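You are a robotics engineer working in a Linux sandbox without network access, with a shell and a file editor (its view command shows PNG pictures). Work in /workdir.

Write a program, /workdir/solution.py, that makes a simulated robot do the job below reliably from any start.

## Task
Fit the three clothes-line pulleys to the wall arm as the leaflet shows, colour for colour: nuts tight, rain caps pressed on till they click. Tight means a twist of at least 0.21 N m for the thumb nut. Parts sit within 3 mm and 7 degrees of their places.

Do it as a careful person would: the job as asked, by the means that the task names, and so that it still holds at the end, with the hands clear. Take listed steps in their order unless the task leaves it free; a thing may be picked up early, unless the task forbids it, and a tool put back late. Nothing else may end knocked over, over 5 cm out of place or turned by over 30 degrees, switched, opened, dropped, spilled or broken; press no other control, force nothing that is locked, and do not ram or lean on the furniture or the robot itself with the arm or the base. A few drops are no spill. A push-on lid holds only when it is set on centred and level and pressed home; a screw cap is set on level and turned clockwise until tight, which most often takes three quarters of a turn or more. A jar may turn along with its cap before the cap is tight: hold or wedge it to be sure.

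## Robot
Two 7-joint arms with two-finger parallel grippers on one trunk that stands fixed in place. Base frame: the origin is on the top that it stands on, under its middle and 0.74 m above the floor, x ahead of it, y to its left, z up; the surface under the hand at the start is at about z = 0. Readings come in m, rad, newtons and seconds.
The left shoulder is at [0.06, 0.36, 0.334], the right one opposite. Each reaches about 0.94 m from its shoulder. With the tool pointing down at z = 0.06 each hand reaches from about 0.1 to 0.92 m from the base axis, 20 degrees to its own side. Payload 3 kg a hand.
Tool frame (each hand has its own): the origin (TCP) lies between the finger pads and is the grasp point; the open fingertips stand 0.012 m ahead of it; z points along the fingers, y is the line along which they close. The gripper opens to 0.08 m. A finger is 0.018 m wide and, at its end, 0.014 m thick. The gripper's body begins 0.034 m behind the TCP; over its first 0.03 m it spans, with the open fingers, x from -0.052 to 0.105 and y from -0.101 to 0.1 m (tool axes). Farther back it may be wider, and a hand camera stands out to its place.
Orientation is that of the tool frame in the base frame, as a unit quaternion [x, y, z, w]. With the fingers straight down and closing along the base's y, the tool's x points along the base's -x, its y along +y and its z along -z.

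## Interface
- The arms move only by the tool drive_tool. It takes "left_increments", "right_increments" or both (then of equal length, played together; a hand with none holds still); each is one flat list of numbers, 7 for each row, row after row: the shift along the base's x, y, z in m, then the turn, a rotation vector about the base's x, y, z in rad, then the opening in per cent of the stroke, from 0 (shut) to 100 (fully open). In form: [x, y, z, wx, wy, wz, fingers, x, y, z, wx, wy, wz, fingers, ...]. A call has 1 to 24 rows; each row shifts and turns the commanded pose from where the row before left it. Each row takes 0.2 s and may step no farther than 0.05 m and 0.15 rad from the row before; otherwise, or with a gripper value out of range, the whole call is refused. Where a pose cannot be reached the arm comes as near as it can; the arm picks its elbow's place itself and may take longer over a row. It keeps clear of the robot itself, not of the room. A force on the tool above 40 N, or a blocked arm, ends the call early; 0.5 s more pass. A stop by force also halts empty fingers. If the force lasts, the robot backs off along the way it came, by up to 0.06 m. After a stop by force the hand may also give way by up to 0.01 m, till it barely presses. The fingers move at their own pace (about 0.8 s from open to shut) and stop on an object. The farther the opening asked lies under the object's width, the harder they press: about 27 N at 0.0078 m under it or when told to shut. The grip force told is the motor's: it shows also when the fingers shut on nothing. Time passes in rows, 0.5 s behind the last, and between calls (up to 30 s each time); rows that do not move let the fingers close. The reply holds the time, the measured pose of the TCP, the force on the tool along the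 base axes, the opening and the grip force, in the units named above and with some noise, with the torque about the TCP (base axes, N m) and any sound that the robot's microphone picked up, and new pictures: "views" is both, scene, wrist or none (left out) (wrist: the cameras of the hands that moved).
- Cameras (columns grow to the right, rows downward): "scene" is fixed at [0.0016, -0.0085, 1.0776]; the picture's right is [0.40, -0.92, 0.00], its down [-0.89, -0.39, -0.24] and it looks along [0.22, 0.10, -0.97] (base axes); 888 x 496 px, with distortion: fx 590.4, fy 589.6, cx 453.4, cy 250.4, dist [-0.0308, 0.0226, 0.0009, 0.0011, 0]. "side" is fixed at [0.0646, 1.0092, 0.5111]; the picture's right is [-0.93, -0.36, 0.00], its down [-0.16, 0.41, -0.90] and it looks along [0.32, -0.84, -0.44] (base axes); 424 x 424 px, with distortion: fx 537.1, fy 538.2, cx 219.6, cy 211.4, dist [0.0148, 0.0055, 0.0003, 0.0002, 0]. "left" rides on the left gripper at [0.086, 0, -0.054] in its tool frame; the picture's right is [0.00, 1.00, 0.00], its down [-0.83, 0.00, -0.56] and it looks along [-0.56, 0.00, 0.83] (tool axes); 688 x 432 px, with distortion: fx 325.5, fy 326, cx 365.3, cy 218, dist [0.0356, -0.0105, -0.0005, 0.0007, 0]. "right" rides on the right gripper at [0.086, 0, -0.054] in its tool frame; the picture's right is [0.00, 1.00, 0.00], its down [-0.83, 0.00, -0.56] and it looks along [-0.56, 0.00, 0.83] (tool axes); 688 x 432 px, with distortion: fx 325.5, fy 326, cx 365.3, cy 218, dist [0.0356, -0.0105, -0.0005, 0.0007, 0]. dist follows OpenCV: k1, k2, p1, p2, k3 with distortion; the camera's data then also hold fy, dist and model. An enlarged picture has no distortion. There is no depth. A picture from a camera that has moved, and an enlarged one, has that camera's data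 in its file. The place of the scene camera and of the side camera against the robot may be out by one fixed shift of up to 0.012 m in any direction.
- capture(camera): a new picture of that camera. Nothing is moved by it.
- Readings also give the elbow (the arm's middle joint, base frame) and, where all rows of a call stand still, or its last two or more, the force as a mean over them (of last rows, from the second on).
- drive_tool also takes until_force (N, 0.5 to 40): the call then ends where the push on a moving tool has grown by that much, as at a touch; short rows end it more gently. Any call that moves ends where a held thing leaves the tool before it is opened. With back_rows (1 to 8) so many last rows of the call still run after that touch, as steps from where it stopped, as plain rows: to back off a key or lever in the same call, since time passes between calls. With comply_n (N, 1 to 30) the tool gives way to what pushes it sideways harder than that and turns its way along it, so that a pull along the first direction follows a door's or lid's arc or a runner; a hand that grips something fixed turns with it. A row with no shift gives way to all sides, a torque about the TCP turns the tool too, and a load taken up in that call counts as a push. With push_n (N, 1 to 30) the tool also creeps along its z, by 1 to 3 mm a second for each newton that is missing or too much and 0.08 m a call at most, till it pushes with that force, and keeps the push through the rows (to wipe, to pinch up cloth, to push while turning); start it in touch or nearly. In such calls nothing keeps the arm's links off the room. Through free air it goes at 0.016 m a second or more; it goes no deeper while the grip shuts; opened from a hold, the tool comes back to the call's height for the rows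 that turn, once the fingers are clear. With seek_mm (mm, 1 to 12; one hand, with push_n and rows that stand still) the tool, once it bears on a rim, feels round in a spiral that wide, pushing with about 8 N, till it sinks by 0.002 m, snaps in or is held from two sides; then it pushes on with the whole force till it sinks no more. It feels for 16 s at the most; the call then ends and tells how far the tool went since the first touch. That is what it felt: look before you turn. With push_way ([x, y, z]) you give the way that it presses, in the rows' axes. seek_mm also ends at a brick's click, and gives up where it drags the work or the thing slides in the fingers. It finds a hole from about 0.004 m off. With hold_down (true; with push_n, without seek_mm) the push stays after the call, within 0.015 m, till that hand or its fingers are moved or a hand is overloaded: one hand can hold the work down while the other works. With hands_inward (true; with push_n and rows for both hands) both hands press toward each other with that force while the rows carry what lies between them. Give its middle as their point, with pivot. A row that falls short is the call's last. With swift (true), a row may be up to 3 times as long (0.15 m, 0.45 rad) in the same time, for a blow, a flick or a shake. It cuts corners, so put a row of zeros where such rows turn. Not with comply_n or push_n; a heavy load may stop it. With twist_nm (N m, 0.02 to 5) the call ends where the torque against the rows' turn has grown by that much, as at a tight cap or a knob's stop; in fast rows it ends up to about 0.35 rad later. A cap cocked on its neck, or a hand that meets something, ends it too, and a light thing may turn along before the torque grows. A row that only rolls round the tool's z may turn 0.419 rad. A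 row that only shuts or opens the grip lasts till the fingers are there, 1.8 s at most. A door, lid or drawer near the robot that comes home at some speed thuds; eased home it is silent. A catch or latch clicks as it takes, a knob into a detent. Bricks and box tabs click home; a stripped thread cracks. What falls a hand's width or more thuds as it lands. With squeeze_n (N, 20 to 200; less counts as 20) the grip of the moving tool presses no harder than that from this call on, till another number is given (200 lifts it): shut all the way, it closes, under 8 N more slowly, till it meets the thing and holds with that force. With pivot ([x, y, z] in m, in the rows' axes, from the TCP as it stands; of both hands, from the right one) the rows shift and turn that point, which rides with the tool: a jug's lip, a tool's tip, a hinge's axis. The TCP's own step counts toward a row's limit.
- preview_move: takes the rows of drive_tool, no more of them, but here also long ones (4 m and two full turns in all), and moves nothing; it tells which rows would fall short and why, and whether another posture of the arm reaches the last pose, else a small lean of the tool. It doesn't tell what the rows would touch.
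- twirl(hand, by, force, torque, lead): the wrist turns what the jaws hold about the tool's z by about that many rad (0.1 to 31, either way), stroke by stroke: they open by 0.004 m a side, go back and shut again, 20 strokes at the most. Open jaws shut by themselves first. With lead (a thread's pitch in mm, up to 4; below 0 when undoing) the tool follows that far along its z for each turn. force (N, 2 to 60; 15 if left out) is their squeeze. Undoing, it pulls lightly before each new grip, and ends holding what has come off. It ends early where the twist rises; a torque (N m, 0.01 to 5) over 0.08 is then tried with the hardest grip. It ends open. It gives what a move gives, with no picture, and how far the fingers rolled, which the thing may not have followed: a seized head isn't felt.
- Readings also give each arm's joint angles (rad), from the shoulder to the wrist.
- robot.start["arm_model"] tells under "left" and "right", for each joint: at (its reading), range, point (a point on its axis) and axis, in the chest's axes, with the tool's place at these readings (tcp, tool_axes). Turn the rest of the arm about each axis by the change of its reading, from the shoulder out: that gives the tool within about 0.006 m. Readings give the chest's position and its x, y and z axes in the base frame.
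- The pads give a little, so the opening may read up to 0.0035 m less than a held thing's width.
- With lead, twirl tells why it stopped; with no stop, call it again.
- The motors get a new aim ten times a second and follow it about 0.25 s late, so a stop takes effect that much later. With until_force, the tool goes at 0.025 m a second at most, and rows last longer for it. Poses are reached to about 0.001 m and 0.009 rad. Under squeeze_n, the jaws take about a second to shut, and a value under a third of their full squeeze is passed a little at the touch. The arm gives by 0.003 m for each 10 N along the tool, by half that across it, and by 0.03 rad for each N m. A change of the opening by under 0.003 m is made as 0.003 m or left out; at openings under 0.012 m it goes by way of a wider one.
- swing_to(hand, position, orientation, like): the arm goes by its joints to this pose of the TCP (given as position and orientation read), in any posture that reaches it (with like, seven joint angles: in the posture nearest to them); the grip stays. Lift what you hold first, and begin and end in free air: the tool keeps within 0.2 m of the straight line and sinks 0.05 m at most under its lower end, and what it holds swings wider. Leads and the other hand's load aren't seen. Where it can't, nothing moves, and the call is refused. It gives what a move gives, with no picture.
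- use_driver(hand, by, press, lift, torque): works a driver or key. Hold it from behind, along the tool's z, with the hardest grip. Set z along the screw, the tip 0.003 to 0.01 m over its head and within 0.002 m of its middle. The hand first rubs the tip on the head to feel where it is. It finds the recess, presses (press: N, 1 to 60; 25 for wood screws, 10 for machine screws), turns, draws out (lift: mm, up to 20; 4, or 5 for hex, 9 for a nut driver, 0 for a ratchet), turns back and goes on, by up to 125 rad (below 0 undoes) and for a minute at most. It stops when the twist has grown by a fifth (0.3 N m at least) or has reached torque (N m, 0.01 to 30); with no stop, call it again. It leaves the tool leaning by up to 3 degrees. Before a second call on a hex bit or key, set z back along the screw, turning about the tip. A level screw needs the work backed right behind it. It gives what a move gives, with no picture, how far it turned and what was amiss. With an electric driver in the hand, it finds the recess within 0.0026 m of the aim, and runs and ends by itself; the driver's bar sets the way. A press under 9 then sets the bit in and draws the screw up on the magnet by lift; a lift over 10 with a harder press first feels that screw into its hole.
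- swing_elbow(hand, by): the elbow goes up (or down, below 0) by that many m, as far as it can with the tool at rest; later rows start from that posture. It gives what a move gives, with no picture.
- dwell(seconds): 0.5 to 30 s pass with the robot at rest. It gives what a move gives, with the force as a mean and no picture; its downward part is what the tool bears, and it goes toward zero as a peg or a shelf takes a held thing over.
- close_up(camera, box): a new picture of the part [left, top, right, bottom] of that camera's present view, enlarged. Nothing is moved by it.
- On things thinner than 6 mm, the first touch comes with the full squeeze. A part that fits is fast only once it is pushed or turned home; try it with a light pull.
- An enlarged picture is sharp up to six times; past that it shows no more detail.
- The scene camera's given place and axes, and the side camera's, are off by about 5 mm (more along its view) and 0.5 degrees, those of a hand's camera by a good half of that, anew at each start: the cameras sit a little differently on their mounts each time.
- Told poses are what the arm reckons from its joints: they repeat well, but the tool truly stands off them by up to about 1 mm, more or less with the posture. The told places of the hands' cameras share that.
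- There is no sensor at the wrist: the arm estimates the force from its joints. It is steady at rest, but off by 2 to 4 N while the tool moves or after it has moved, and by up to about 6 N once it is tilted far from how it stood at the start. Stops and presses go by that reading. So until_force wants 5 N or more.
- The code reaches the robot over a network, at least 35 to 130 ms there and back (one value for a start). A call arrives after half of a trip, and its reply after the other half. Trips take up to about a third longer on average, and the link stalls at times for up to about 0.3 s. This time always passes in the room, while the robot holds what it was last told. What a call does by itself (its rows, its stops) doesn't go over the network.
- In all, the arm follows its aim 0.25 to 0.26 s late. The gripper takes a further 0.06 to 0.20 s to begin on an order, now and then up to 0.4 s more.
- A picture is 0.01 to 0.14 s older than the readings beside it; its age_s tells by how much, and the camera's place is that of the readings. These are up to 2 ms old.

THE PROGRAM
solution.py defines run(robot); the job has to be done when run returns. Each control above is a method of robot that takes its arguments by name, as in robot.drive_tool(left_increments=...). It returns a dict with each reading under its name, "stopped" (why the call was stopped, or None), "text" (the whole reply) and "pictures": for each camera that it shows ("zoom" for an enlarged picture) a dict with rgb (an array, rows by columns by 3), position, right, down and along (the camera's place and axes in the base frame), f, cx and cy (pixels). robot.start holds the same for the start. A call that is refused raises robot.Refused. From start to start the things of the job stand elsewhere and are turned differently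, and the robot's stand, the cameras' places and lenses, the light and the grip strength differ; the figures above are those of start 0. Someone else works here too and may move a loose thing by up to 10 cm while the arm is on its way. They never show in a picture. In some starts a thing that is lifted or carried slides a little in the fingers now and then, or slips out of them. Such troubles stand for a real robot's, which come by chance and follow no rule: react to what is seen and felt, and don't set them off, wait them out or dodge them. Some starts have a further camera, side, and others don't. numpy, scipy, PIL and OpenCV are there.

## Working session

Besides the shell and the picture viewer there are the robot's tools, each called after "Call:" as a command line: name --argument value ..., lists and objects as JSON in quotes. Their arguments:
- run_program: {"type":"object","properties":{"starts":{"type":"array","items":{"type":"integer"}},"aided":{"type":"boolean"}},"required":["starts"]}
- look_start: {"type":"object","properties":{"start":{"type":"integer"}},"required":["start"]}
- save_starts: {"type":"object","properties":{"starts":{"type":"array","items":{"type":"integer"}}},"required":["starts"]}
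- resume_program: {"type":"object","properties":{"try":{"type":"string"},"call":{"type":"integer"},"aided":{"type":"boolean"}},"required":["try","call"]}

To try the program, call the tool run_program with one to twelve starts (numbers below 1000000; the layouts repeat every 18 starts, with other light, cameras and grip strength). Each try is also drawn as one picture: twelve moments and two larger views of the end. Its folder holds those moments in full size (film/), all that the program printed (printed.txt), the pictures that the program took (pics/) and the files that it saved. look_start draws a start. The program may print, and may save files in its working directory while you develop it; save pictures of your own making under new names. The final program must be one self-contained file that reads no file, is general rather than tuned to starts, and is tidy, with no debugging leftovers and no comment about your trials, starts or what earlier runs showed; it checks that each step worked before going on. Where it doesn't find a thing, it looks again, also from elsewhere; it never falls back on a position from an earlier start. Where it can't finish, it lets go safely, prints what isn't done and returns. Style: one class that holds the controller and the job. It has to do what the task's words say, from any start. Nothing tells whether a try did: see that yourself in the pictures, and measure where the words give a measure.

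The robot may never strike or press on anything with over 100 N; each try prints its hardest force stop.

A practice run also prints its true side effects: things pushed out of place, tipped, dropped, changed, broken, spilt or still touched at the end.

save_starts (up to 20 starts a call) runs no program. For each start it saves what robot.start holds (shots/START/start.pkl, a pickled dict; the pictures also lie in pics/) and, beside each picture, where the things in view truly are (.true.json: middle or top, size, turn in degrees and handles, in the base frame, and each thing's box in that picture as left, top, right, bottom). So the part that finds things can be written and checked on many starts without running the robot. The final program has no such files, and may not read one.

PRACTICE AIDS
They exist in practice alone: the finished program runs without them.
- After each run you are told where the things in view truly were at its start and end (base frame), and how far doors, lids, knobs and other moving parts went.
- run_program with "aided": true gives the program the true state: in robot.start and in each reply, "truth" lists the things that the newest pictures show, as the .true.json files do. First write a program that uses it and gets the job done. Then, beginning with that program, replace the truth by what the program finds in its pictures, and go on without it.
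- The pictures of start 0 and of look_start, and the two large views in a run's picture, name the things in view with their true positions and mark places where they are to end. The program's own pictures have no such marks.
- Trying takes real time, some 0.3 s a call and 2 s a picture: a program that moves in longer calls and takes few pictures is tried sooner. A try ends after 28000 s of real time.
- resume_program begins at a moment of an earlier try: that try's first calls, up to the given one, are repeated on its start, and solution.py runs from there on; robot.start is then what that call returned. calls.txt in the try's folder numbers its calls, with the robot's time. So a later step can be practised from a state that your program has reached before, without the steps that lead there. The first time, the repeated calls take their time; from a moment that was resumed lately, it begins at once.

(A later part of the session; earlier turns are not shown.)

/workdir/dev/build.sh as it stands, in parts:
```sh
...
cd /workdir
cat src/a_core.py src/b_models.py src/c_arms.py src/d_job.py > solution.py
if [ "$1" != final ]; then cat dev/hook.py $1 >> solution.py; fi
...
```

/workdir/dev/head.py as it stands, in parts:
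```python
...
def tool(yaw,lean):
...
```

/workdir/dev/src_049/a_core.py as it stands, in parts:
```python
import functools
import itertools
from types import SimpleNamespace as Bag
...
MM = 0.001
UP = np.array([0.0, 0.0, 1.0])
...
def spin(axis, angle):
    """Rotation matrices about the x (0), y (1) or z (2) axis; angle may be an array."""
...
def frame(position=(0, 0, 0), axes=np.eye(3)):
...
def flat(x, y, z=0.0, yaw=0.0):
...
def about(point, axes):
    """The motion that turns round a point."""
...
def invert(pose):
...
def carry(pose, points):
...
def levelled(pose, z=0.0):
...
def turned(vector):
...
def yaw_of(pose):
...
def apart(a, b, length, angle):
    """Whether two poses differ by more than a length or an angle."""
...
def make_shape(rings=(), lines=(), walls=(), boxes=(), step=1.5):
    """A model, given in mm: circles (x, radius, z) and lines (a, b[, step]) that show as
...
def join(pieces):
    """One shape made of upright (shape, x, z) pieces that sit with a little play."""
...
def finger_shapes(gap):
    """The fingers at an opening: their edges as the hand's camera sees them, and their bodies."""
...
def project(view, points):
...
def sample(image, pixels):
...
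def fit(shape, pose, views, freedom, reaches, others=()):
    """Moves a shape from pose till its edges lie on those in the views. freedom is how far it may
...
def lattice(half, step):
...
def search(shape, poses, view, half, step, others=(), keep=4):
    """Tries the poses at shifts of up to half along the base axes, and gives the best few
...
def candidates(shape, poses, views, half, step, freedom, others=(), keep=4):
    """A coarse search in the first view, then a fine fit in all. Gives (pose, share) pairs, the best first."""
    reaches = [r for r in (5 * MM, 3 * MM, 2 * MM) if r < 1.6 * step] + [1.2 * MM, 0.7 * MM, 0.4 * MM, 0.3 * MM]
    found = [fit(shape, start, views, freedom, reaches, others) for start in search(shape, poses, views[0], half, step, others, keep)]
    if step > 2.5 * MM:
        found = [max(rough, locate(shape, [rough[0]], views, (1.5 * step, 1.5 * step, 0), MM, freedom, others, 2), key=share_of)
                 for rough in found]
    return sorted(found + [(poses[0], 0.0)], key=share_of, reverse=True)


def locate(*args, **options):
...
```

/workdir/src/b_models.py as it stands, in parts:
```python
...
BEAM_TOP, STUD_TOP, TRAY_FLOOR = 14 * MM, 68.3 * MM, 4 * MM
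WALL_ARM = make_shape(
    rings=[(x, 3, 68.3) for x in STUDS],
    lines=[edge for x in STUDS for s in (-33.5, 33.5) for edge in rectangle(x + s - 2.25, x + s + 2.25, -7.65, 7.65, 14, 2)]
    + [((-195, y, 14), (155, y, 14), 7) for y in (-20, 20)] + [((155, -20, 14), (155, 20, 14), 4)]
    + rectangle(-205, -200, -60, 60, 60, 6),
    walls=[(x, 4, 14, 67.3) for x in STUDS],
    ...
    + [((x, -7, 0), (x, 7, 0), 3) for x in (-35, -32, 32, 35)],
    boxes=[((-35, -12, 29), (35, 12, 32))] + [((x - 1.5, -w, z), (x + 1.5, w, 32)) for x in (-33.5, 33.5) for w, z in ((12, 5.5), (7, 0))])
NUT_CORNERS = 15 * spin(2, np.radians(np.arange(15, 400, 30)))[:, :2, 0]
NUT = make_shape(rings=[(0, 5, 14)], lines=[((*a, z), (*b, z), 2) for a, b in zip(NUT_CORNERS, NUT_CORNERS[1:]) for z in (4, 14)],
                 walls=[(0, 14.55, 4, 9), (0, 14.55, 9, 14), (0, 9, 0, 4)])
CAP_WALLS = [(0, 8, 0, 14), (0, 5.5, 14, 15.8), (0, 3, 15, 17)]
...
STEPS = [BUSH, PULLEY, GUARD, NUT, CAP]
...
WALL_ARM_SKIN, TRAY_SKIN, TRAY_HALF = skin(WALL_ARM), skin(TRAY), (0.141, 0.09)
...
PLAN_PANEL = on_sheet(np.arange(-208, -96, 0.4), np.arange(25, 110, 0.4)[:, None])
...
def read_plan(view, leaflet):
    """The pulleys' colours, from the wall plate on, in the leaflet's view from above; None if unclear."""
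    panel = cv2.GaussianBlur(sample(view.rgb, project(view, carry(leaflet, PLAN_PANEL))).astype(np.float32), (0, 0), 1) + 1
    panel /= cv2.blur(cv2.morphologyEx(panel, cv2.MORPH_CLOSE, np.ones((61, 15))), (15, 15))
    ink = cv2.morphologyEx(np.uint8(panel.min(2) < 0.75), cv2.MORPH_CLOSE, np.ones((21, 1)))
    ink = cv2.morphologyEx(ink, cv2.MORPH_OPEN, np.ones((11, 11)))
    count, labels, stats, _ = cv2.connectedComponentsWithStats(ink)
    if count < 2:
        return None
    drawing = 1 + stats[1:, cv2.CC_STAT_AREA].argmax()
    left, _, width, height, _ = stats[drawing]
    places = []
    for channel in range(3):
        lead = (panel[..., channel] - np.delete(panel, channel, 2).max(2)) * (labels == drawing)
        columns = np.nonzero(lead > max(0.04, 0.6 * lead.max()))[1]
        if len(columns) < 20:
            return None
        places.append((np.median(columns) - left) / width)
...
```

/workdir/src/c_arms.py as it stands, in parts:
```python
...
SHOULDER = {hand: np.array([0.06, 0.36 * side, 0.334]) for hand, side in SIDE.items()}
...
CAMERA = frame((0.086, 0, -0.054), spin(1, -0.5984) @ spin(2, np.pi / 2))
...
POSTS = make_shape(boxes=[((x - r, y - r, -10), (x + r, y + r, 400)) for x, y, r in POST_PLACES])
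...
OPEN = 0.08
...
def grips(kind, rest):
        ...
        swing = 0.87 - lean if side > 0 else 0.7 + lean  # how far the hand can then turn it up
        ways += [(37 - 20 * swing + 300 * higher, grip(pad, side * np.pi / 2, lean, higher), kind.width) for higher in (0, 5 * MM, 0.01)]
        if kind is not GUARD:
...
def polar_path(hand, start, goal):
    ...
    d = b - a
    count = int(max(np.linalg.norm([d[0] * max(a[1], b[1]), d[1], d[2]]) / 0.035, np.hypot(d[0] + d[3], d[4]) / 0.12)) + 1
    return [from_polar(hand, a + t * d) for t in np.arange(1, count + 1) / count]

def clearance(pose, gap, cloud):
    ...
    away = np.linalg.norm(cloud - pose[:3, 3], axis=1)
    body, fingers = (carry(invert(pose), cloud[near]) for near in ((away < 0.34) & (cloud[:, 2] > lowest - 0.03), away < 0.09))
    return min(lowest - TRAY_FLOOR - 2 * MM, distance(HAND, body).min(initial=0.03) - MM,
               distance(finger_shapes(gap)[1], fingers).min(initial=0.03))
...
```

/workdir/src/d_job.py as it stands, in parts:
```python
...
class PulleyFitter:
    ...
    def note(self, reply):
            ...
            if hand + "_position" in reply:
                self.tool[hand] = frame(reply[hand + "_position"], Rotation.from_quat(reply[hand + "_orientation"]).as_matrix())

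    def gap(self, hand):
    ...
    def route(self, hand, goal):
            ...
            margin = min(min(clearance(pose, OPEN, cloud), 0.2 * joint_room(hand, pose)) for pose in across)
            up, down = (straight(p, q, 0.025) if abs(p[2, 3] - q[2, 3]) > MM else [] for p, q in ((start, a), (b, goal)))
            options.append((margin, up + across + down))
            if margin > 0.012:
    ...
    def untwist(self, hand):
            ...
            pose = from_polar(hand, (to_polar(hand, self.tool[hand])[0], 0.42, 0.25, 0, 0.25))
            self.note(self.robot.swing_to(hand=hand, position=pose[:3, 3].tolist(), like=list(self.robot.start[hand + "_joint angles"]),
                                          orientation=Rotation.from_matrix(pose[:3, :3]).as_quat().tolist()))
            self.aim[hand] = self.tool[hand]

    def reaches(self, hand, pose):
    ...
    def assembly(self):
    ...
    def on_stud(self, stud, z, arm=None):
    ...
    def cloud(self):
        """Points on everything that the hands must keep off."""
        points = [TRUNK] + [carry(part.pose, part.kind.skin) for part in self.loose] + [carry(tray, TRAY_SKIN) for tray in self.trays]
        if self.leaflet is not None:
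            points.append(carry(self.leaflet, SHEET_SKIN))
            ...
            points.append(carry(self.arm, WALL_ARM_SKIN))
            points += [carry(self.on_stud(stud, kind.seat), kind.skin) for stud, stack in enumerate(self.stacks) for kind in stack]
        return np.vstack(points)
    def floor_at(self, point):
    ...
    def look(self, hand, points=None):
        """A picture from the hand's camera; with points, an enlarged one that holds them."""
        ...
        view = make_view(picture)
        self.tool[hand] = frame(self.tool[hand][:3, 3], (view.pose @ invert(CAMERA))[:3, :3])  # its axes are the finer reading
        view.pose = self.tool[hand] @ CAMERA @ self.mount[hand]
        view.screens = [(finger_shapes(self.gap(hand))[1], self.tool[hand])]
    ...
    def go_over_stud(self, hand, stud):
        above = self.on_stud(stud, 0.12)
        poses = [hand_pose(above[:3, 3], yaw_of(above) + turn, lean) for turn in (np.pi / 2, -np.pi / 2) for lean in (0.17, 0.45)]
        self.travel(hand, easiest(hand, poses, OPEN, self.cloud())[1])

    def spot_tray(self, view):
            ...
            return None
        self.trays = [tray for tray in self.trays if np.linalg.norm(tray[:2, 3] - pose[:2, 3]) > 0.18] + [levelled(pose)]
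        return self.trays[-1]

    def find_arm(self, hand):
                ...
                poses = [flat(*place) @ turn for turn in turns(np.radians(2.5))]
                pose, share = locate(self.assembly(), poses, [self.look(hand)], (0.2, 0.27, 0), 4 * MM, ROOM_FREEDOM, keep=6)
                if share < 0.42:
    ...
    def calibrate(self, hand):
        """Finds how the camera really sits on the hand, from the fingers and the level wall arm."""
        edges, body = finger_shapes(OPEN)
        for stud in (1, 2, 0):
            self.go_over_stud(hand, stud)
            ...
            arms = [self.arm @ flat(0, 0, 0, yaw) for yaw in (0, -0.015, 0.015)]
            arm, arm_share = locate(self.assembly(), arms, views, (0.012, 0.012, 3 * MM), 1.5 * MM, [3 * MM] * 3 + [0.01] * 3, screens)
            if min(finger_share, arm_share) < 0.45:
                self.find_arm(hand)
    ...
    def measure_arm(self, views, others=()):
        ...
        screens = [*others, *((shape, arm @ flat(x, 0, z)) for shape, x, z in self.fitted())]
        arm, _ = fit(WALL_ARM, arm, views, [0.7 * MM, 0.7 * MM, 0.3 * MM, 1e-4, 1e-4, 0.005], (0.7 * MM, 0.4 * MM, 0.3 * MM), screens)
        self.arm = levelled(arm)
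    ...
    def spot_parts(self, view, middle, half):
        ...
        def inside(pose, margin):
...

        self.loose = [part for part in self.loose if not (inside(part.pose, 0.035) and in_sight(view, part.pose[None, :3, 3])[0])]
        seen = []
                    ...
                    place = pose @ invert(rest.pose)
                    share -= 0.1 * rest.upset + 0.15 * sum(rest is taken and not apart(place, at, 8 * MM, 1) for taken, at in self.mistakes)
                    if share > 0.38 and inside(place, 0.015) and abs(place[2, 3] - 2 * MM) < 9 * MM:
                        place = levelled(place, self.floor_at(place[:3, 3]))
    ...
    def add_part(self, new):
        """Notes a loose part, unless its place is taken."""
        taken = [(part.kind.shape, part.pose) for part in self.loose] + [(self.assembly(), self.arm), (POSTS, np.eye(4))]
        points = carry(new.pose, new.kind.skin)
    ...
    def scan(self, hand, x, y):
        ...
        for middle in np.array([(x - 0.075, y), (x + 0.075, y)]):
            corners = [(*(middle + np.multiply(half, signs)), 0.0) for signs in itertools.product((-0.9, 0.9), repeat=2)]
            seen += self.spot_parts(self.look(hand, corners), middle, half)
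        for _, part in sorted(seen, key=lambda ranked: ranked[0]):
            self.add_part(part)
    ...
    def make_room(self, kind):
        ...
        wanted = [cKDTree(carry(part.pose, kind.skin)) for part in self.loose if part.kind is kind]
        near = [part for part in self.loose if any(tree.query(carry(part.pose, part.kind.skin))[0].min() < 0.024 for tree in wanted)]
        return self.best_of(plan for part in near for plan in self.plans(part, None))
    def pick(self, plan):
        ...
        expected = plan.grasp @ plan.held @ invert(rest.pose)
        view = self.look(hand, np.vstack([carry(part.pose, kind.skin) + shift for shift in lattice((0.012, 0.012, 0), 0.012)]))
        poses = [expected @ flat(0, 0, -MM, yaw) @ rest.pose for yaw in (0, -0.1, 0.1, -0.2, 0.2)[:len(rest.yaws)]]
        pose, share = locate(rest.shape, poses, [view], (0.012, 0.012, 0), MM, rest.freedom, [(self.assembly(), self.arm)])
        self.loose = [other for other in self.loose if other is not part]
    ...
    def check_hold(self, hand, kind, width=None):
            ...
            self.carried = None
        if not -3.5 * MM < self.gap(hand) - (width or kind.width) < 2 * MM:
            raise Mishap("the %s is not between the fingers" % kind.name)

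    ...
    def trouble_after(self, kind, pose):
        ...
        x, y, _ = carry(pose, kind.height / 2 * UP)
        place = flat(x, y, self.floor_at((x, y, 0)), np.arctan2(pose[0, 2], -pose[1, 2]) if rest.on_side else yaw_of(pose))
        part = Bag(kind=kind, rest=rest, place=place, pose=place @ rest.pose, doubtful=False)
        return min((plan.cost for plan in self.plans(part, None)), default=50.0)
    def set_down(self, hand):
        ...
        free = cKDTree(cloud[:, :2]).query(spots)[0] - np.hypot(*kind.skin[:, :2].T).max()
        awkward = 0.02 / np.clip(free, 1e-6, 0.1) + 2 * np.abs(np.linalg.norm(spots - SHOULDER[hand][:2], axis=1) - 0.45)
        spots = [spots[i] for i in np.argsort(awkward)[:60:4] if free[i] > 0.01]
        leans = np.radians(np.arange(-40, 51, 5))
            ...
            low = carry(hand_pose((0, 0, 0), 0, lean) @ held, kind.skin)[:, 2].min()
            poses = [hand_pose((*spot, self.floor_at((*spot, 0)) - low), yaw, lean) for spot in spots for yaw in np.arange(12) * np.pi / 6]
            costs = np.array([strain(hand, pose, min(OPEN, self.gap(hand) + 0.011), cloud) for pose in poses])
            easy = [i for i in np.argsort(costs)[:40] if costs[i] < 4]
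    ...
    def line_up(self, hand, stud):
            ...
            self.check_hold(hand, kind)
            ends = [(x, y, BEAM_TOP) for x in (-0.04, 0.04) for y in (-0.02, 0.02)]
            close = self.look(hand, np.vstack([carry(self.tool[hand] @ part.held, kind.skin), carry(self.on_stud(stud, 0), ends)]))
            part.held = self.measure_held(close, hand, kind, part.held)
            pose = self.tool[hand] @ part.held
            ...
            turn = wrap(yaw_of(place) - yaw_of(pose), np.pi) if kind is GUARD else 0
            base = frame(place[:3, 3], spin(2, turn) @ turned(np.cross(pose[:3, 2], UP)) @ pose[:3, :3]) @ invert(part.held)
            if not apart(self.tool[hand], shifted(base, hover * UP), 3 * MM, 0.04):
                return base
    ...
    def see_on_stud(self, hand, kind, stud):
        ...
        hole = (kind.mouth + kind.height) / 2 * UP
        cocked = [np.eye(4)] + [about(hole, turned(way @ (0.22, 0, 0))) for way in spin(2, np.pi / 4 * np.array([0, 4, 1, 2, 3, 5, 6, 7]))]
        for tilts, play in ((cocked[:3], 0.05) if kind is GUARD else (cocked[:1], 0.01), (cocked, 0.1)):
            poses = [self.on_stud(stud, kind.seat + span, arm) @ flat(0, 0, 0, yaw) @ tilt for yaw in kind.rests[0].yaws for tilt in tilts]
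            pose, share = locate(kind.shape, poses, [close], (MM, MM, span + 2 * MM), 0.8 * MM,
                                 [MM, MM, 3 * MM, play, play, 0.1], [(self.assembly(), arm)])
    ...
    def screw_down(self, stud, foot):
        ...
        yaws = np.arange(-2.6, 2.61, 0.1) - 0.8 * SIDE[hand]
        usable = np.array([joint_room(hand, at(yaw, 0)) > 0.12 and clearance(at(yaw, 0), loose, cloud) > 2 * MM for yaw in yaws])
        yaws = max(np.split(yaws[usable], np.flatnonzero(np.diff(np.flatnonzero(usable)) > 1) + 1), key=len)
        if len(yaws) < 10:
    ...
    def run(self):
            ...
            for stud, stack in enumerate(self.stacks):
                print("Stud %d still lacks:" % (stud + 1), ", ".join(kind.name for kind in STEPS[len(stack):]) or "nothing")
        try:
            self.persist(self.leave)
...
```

```bash
cd /workdir; cp -r src dev/src_051; python3 - <<'E'
def edit(p,pairs):
    s=open(p).read()
    for a,b in pairs:
        assert s.count(a)==1,(p,s.count(a),a)
        s=s.replace(a,b)
    open(p,'w').write(s)
edit('src/a_core.py',[
('import functools\n','''"""Fits three clothes-line pulleys to a wall arm: bushes, pulleys in the leaflet's colours, line guards,
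thumb nuts and rain caps. Things are found by fitting the edges of their models to the hand cameras' pictures."""
import functools
'''),
('''others) for start in search(shape''','''others)
             for start in search(shape'''),
('''        found = [max(rough, locate(shape, [rough[0]], views, (1.5 * step, 1.5 * step, 0), MM, freedom, others, 2), key=share_of)
                 for rough in found]
''','''        near = (1.5 * step, 1.5 * step, 0)
        found = [max(rough, locate(shape, [rough[0]], views, near, MM, freedom, others, 2), key=share_of)
                 for rough in found]
'''),
])
edit('src/b_models.py',[
('''for s in (-33.5, 33.5) for edge in rectangle''','''for s in (-33.5, 33.5)
           for edge in rectangle'''),
('''(35, 12, 32))] + [((x - 1.5''','''(35, 12, 32))]
    + [((x - 1.5'''),
('''NUT = make_shape(rings=[(0, 5, 14)], lines=''','''NUT = make_shape(rings=[(0, 5, 14)],
                 lines='''),
('''    panel = cv2.GaussianBlur(sample(view.rgb, project(view, carry(leaflet, PLAN_PANEL))).astype(np.float32), (0, 0), 1) + 1
''','''    panel = sample(view.rgb, project(view, carry(leaflet, PLAN_PANEL)))
    panel = cv2.GaussianBlur(panel.astype(np.float32), (0, 0), 1) + 1
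'''),
])
edit('src/c_arms.py',[
('''kind.width) for higher in''','''kind.width)
                 for higher in'''),
('''    count = int(max(np.linalg.norm([d[0] * max(a[1], b[1]), d[1], d[2]]) / 0.035, np.hypot(d[0] + d[3], d[4]) / 0.12)) + 1
''','''    length, turn = np.linalg.norm([d[0] * max(a[1], b[1]), d[1], d[2]]), np.hypot(d[0] + d[3], d[4])
    count = int(max(length / 0.035, turn / 0.12)) + 1
'''),
('''    body, fingers = (carry(invert(pose), cloud[near]) for near in ((away < 0.34) & (cloud[:, 2] > lowest - 0.03), away < 0.09))
''','''    body = carry(invert(pose), cloud[(away < 0.34) & (cloud[:, 2] > lowest - 0.03)])
    fingers = carry(invert(pose), cloud[away < 0.09])
'''),
])
edit('src/d_job.py',[
('''                self.tool[hand] = frame(reply[hand + "_position"], Rotation.from_quat(reply[hand + "_orientation"]).as_matrix())
''','''                axes = Rotation.from_quat(reply[hand + "_orientation"]).as_matrix()
                self.tool[hand] = frame(reply[hand + "_position"], axes)
'''),
('''> MM else [] for p, q in''','''> MM else []
                        for p, q in'''),
('''            self.note(self.robot.swing_to(hand=hand, position=pose[:3, 3].tolist(), like=list(self.robot.start[hand + "_joint angles"]),
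                                          orientation=Rotation.from_matrix(pose[:3, :3]).as_quat().tolist()))
''','''            self.note(self.robot.swing_to(hand=hand, position=pose[:3, 3].tolist(),
                                          orientation=Rotation.from_matrix(pose[:3, :3]).as_quat().tolist(),
                                          like=list(self.robot.start[hand + "_joint angles"])))
'''),
('''for part in self.loose] + [carry(tray, TRAY_SKIN)''','''for part in self.loose]
        points += [carry(tray, TRAY_SKIN)'''),
('''kind.skin) for stud, stack in enumerate(self.stacks) for kind in stack]''','''kind.skin)
                       for stud, stack in enumerate(self.stacks) for kind in stack]'''),
('''        self.tool[hand] = frame(self.tool[hand][:3, 3], (view.pose @ invert(CAMERA))[:3, :3])  # its axes are the finer reading
''','''        axes = (view.pose @ invert(CAMERA))[:3, :3]  # a finer reading than the tool's own
        self.tool[hand] = frame(self.tool[hand][:3, 3], axes)
'''),
('''turn, lean) for turn in (np.pi / 2''','''turn, lean)
                 for turn in (np.pi / 2'''),
('''> 0.18] + [levelled(pose)]
''','''> 0.18]
        self.trays.append(levelled(pose))
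'''),
('''                pose, share = locate(self.assembly(), poses, [self.look(hand)], (0.2''','''                view = self.look(hand)
                pose, share = locate(self.assembly(), poses, [view], (0.2'''),
('''        edges, body = finger_shapes(OPEN)
''','''        edges = finger_shapes(OPEN)[0]
'''),
('''1.5 * MM, [3 * MM] * 3 + [0.01] * 3, screens)''','''1.5 * MM,
                                    [3 * MM] * 3 + [0.01] * 3, screens)'''),
('''        arm, _ = fit(WALL_ARM, arm, views, [0.7 * MM, 0.7 * MM, 0.3 * MM, 1e-4, 1e-4, 0.005], (0.7''','''        freedom = [0.7 * MM, 0.7 * MM, 0.3 * MM, 1e-4, 1e-4, 0.005]
        arm, _ = fit(WALL_ARM, arm, views, freedom, (0.7'''),
('''for part in self.loose if not (inside(''','''for part in self.loose
                      if not (inside('''),
('''                    share -= 0.1 * rest.upset + 0.15 * sum(rest is taken and not apart(place, at, 8 * MM, 1) for taken, at in self.mistakes)
''','''                    mistakes = sum(rest is taken and not apart(place, at, 8 * MM, 1) for taken, at in self.mistakes)
                    share -= 0.1 * rest.upset + 0.15 * mistakes
'''),
('''for part in self.loose] + [(self.assembly(), self.arm), (POSTS''','''for part in self.loose]
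        taken += [(self.assembly(), self.arm), (POSTS'''),
('''            corners = [(*(middle + np.multiply(half, signs)), 0.0) for signs in itertools.product((-0.9, 0.9), repeat=2)]
''','''            corners = [(*(middle + np.multiply(half, signs)), 0.0)
                       for signs in itertools.product((-0.9, 0.9), repeat=2)]
'''),
('''for part in self.loose if any(tree.query''','''for part in self.loose
                if any(tree.query'''),
('''        view = self.look(hand, np.vstack([carry(part.pose, kind.skin) + shift for shift in lattice((0.012, 0.012, 0), 0.012)]))
''','''        half = (0.012, 0.012, 0)
        view = self.look(hand, np.vstack([carry(part.pose, kind.skin) + shift for shift in lattice(half, half[0])]))
'''),
('''[view], (0.012, 0.012, 0), MM, rest.freedom''','''[view], half, MM, rest.freedom'''),
('''        place = flat(x, y, self.floor_at((x, y, 0)), np.arctan2(pose[0, 2], -pose[1, 2]) if rest.on_side else yaw_of(pose))
''','''        yaw = np.arctan2(pose[0, 2], -pose[1, 2]) if rest.on_side else yaw_of(pose)
        place = flat(x, y, self.floor_at((x, y, 0)), yaw)
'''),
('''        awkward = 0.02 / np.clip(free, 1e-6, 0.1) + 2 * np.abs(np.linalg.norm(spots - SHOULDER[hand][:2], axis=1) - 0.45)
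''','''        radius = np.linalg.norm(spots - SHOULDER[hand][:2], axis=1)
        awkward = 0.02 / np.clip(free, 1e-6, 0.1) + 2 * np.abs(radius - 0.45)
'''),
('''yaw, lean) for spot in spots for yaw''','''yaw, lean)
                     for spot in spots for yaw'''),
('''            ends = [(x, y, BEAM_TOP) for x in (-0.04, 0.04) for y in (-0.02, 0.02)]
            close = self.look(hand, np.vstack([carry(self.tool[hand] @ part.held, kind.skin), carry(self.on_stud(stud, 0), ends)]))
''','''            beam = carry(self.on_stud(stud, 0), [(x, y, BEAM_TOP) for x in (-0.04, 0.04) for y in (-0.02, 0.02)])
            close = self.look(hand, np.vstack([carry(self.tool[hand] @ part.held, kind.skin), beam]))
'''),
('''            base = frame(place[:3, 3], spin(2, turn) @ turned(np.cross(pose[:3, 2], UP)) @ pose[:3, :3]) @ invert(part.held)
''','''            upright = spin(2, turn) @ turned(np.cross(pose[:3, 2], UP)) @ pose[:3, :3]
            base = frame(place[:3, 3], upright) @ invert(part.held)
'''),
('''        cocked = [np.eye(4)] + [about(hole, turned(way @ (0.22, 0, 0))) for way in spin(2, np.pi / 4 * np.array([0, 4, 1, 2, 3, 5, 6, 7]))]
''','''        ways = spin(2, np.pi / 4 * np.array([0, 4, 1, 2, 3, 5, 6, 7]))
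        cocked = [np.eye(4)] + [about(hole, turned(way @ (0.22, 0, 0))) for way in ways]
'''),
('''@ tilt for yaw in kind.rests[0].yaws''','''@ tilt
                     for yaw in kind.rests[0].yaws'''),
('''cloud) > 2 * MM for yaw in yaws])''','''cloud) > 2 * MM
                           for yaw in yaws])'''),
('''                print("Stud %d still lacks:" % (stud + 1), ", ".join(kind.name for kind in STEPS[len(stack):]) or "nothing")
''','''                lacking = ", ".join(kind.name for kind in STEPS[len(stack):])
                print("Stud %d from the wall plate still lacks: %s" % (stud + 1, lacking or "nothing"))
'''),
])
E
dev/build.sh final; awk 'length>120{print FILENAME":"FNR": "$0}' src/*.py; grep -n "#" solution.py | grep -v -- "-----"; python3 dev/x/c1.py; cp -r src dev/src_052
```

```text
1450 solution.py
524:    towards_tip = np.sign(np.mean(places) - 0.5)  # the pulleys sit nearer to the tip than to the plate
532:JOINT_LOW = np.array([-1.728, 0.105, -1.5, -0.576, -3.648])  # joints 2, 4, 5, 6 and 7
534:WRIST_FLIP = -0.2  # joint 6; beyond it the wrist may turn over
535:PAD, FINGERTIP = 3.5 * MM * UP, 12 * MM * UP  # in the tool's frame
542:POST_PLACES = [(60, 360, 65), (60, -360, 65), (0, 0, 40)]  # x, y and radius of the arms' feet and the camera's mast
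546:CLEAR_HEIGHT = 0.115  # the fingers and what they hold pass over all things of the job
578:        swing = 0.87 - lean if side > 0 else 0.7 + lean  # how far the hand can then turn it up
661:TIGHT = 0.3  # N m; the leaflet's 0.21 and the play of the reading
662:PRESS = 30  # N
687:        self.working = "right"  # the other hand keeps out of its way
691:        self.stacks = [[], [], []]  # for each stud, the kinds of the parts that are home on it
692:        self.carried = None  # the part in the working hand
693:        self.begun = None  # the stud that may have a part on it that isn't home yet
694:        self.unclear = []  # places that have to be looked at again
695:        self.mistakes = []  # (rest, place) where a closer look showed no such part
850:        axes = (view.pose @ invert(CAMERA))[:3, :3]  # a finer reading than the tool's own
1267:        if kind is not CAP and rise > 2 * MM:  # a twist frees it where it jams; the last push is a straight one
1373:                self.stacks[self.begun].pop()  # it may have left its slots, so it is checked again
[324.6 -93.2   4.    0.    0.    5.2] 0 [('right', np.float64(12.6), 0.024, None), ('right', np.float64(12.8), 0.024, None), ('right', np.float64(12.9), 0.024, None), ('right', np.float64(13.1), 0.024, None), ('right', np.float64(13.2), 0.024, None), ('right', np.float64(13.2), 0.024, None)]
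  best clearance 5.499999999999991
[ 410.1  -97.9    4.    -0.    -0.  -176.3] 90 []
  best clearance -4.666069358058418
```

```bash
cd /workdir; sed -i "s/# N m; the leaflet's 0.21 and the play of the reading/# N m: the 0.21 that is asked for, and the play of the reading/" src/d_job.py; rm -rf dev/src_052; cp -r src dev/src_052; dev/build.sh
```

```text
1540 solution.py
```

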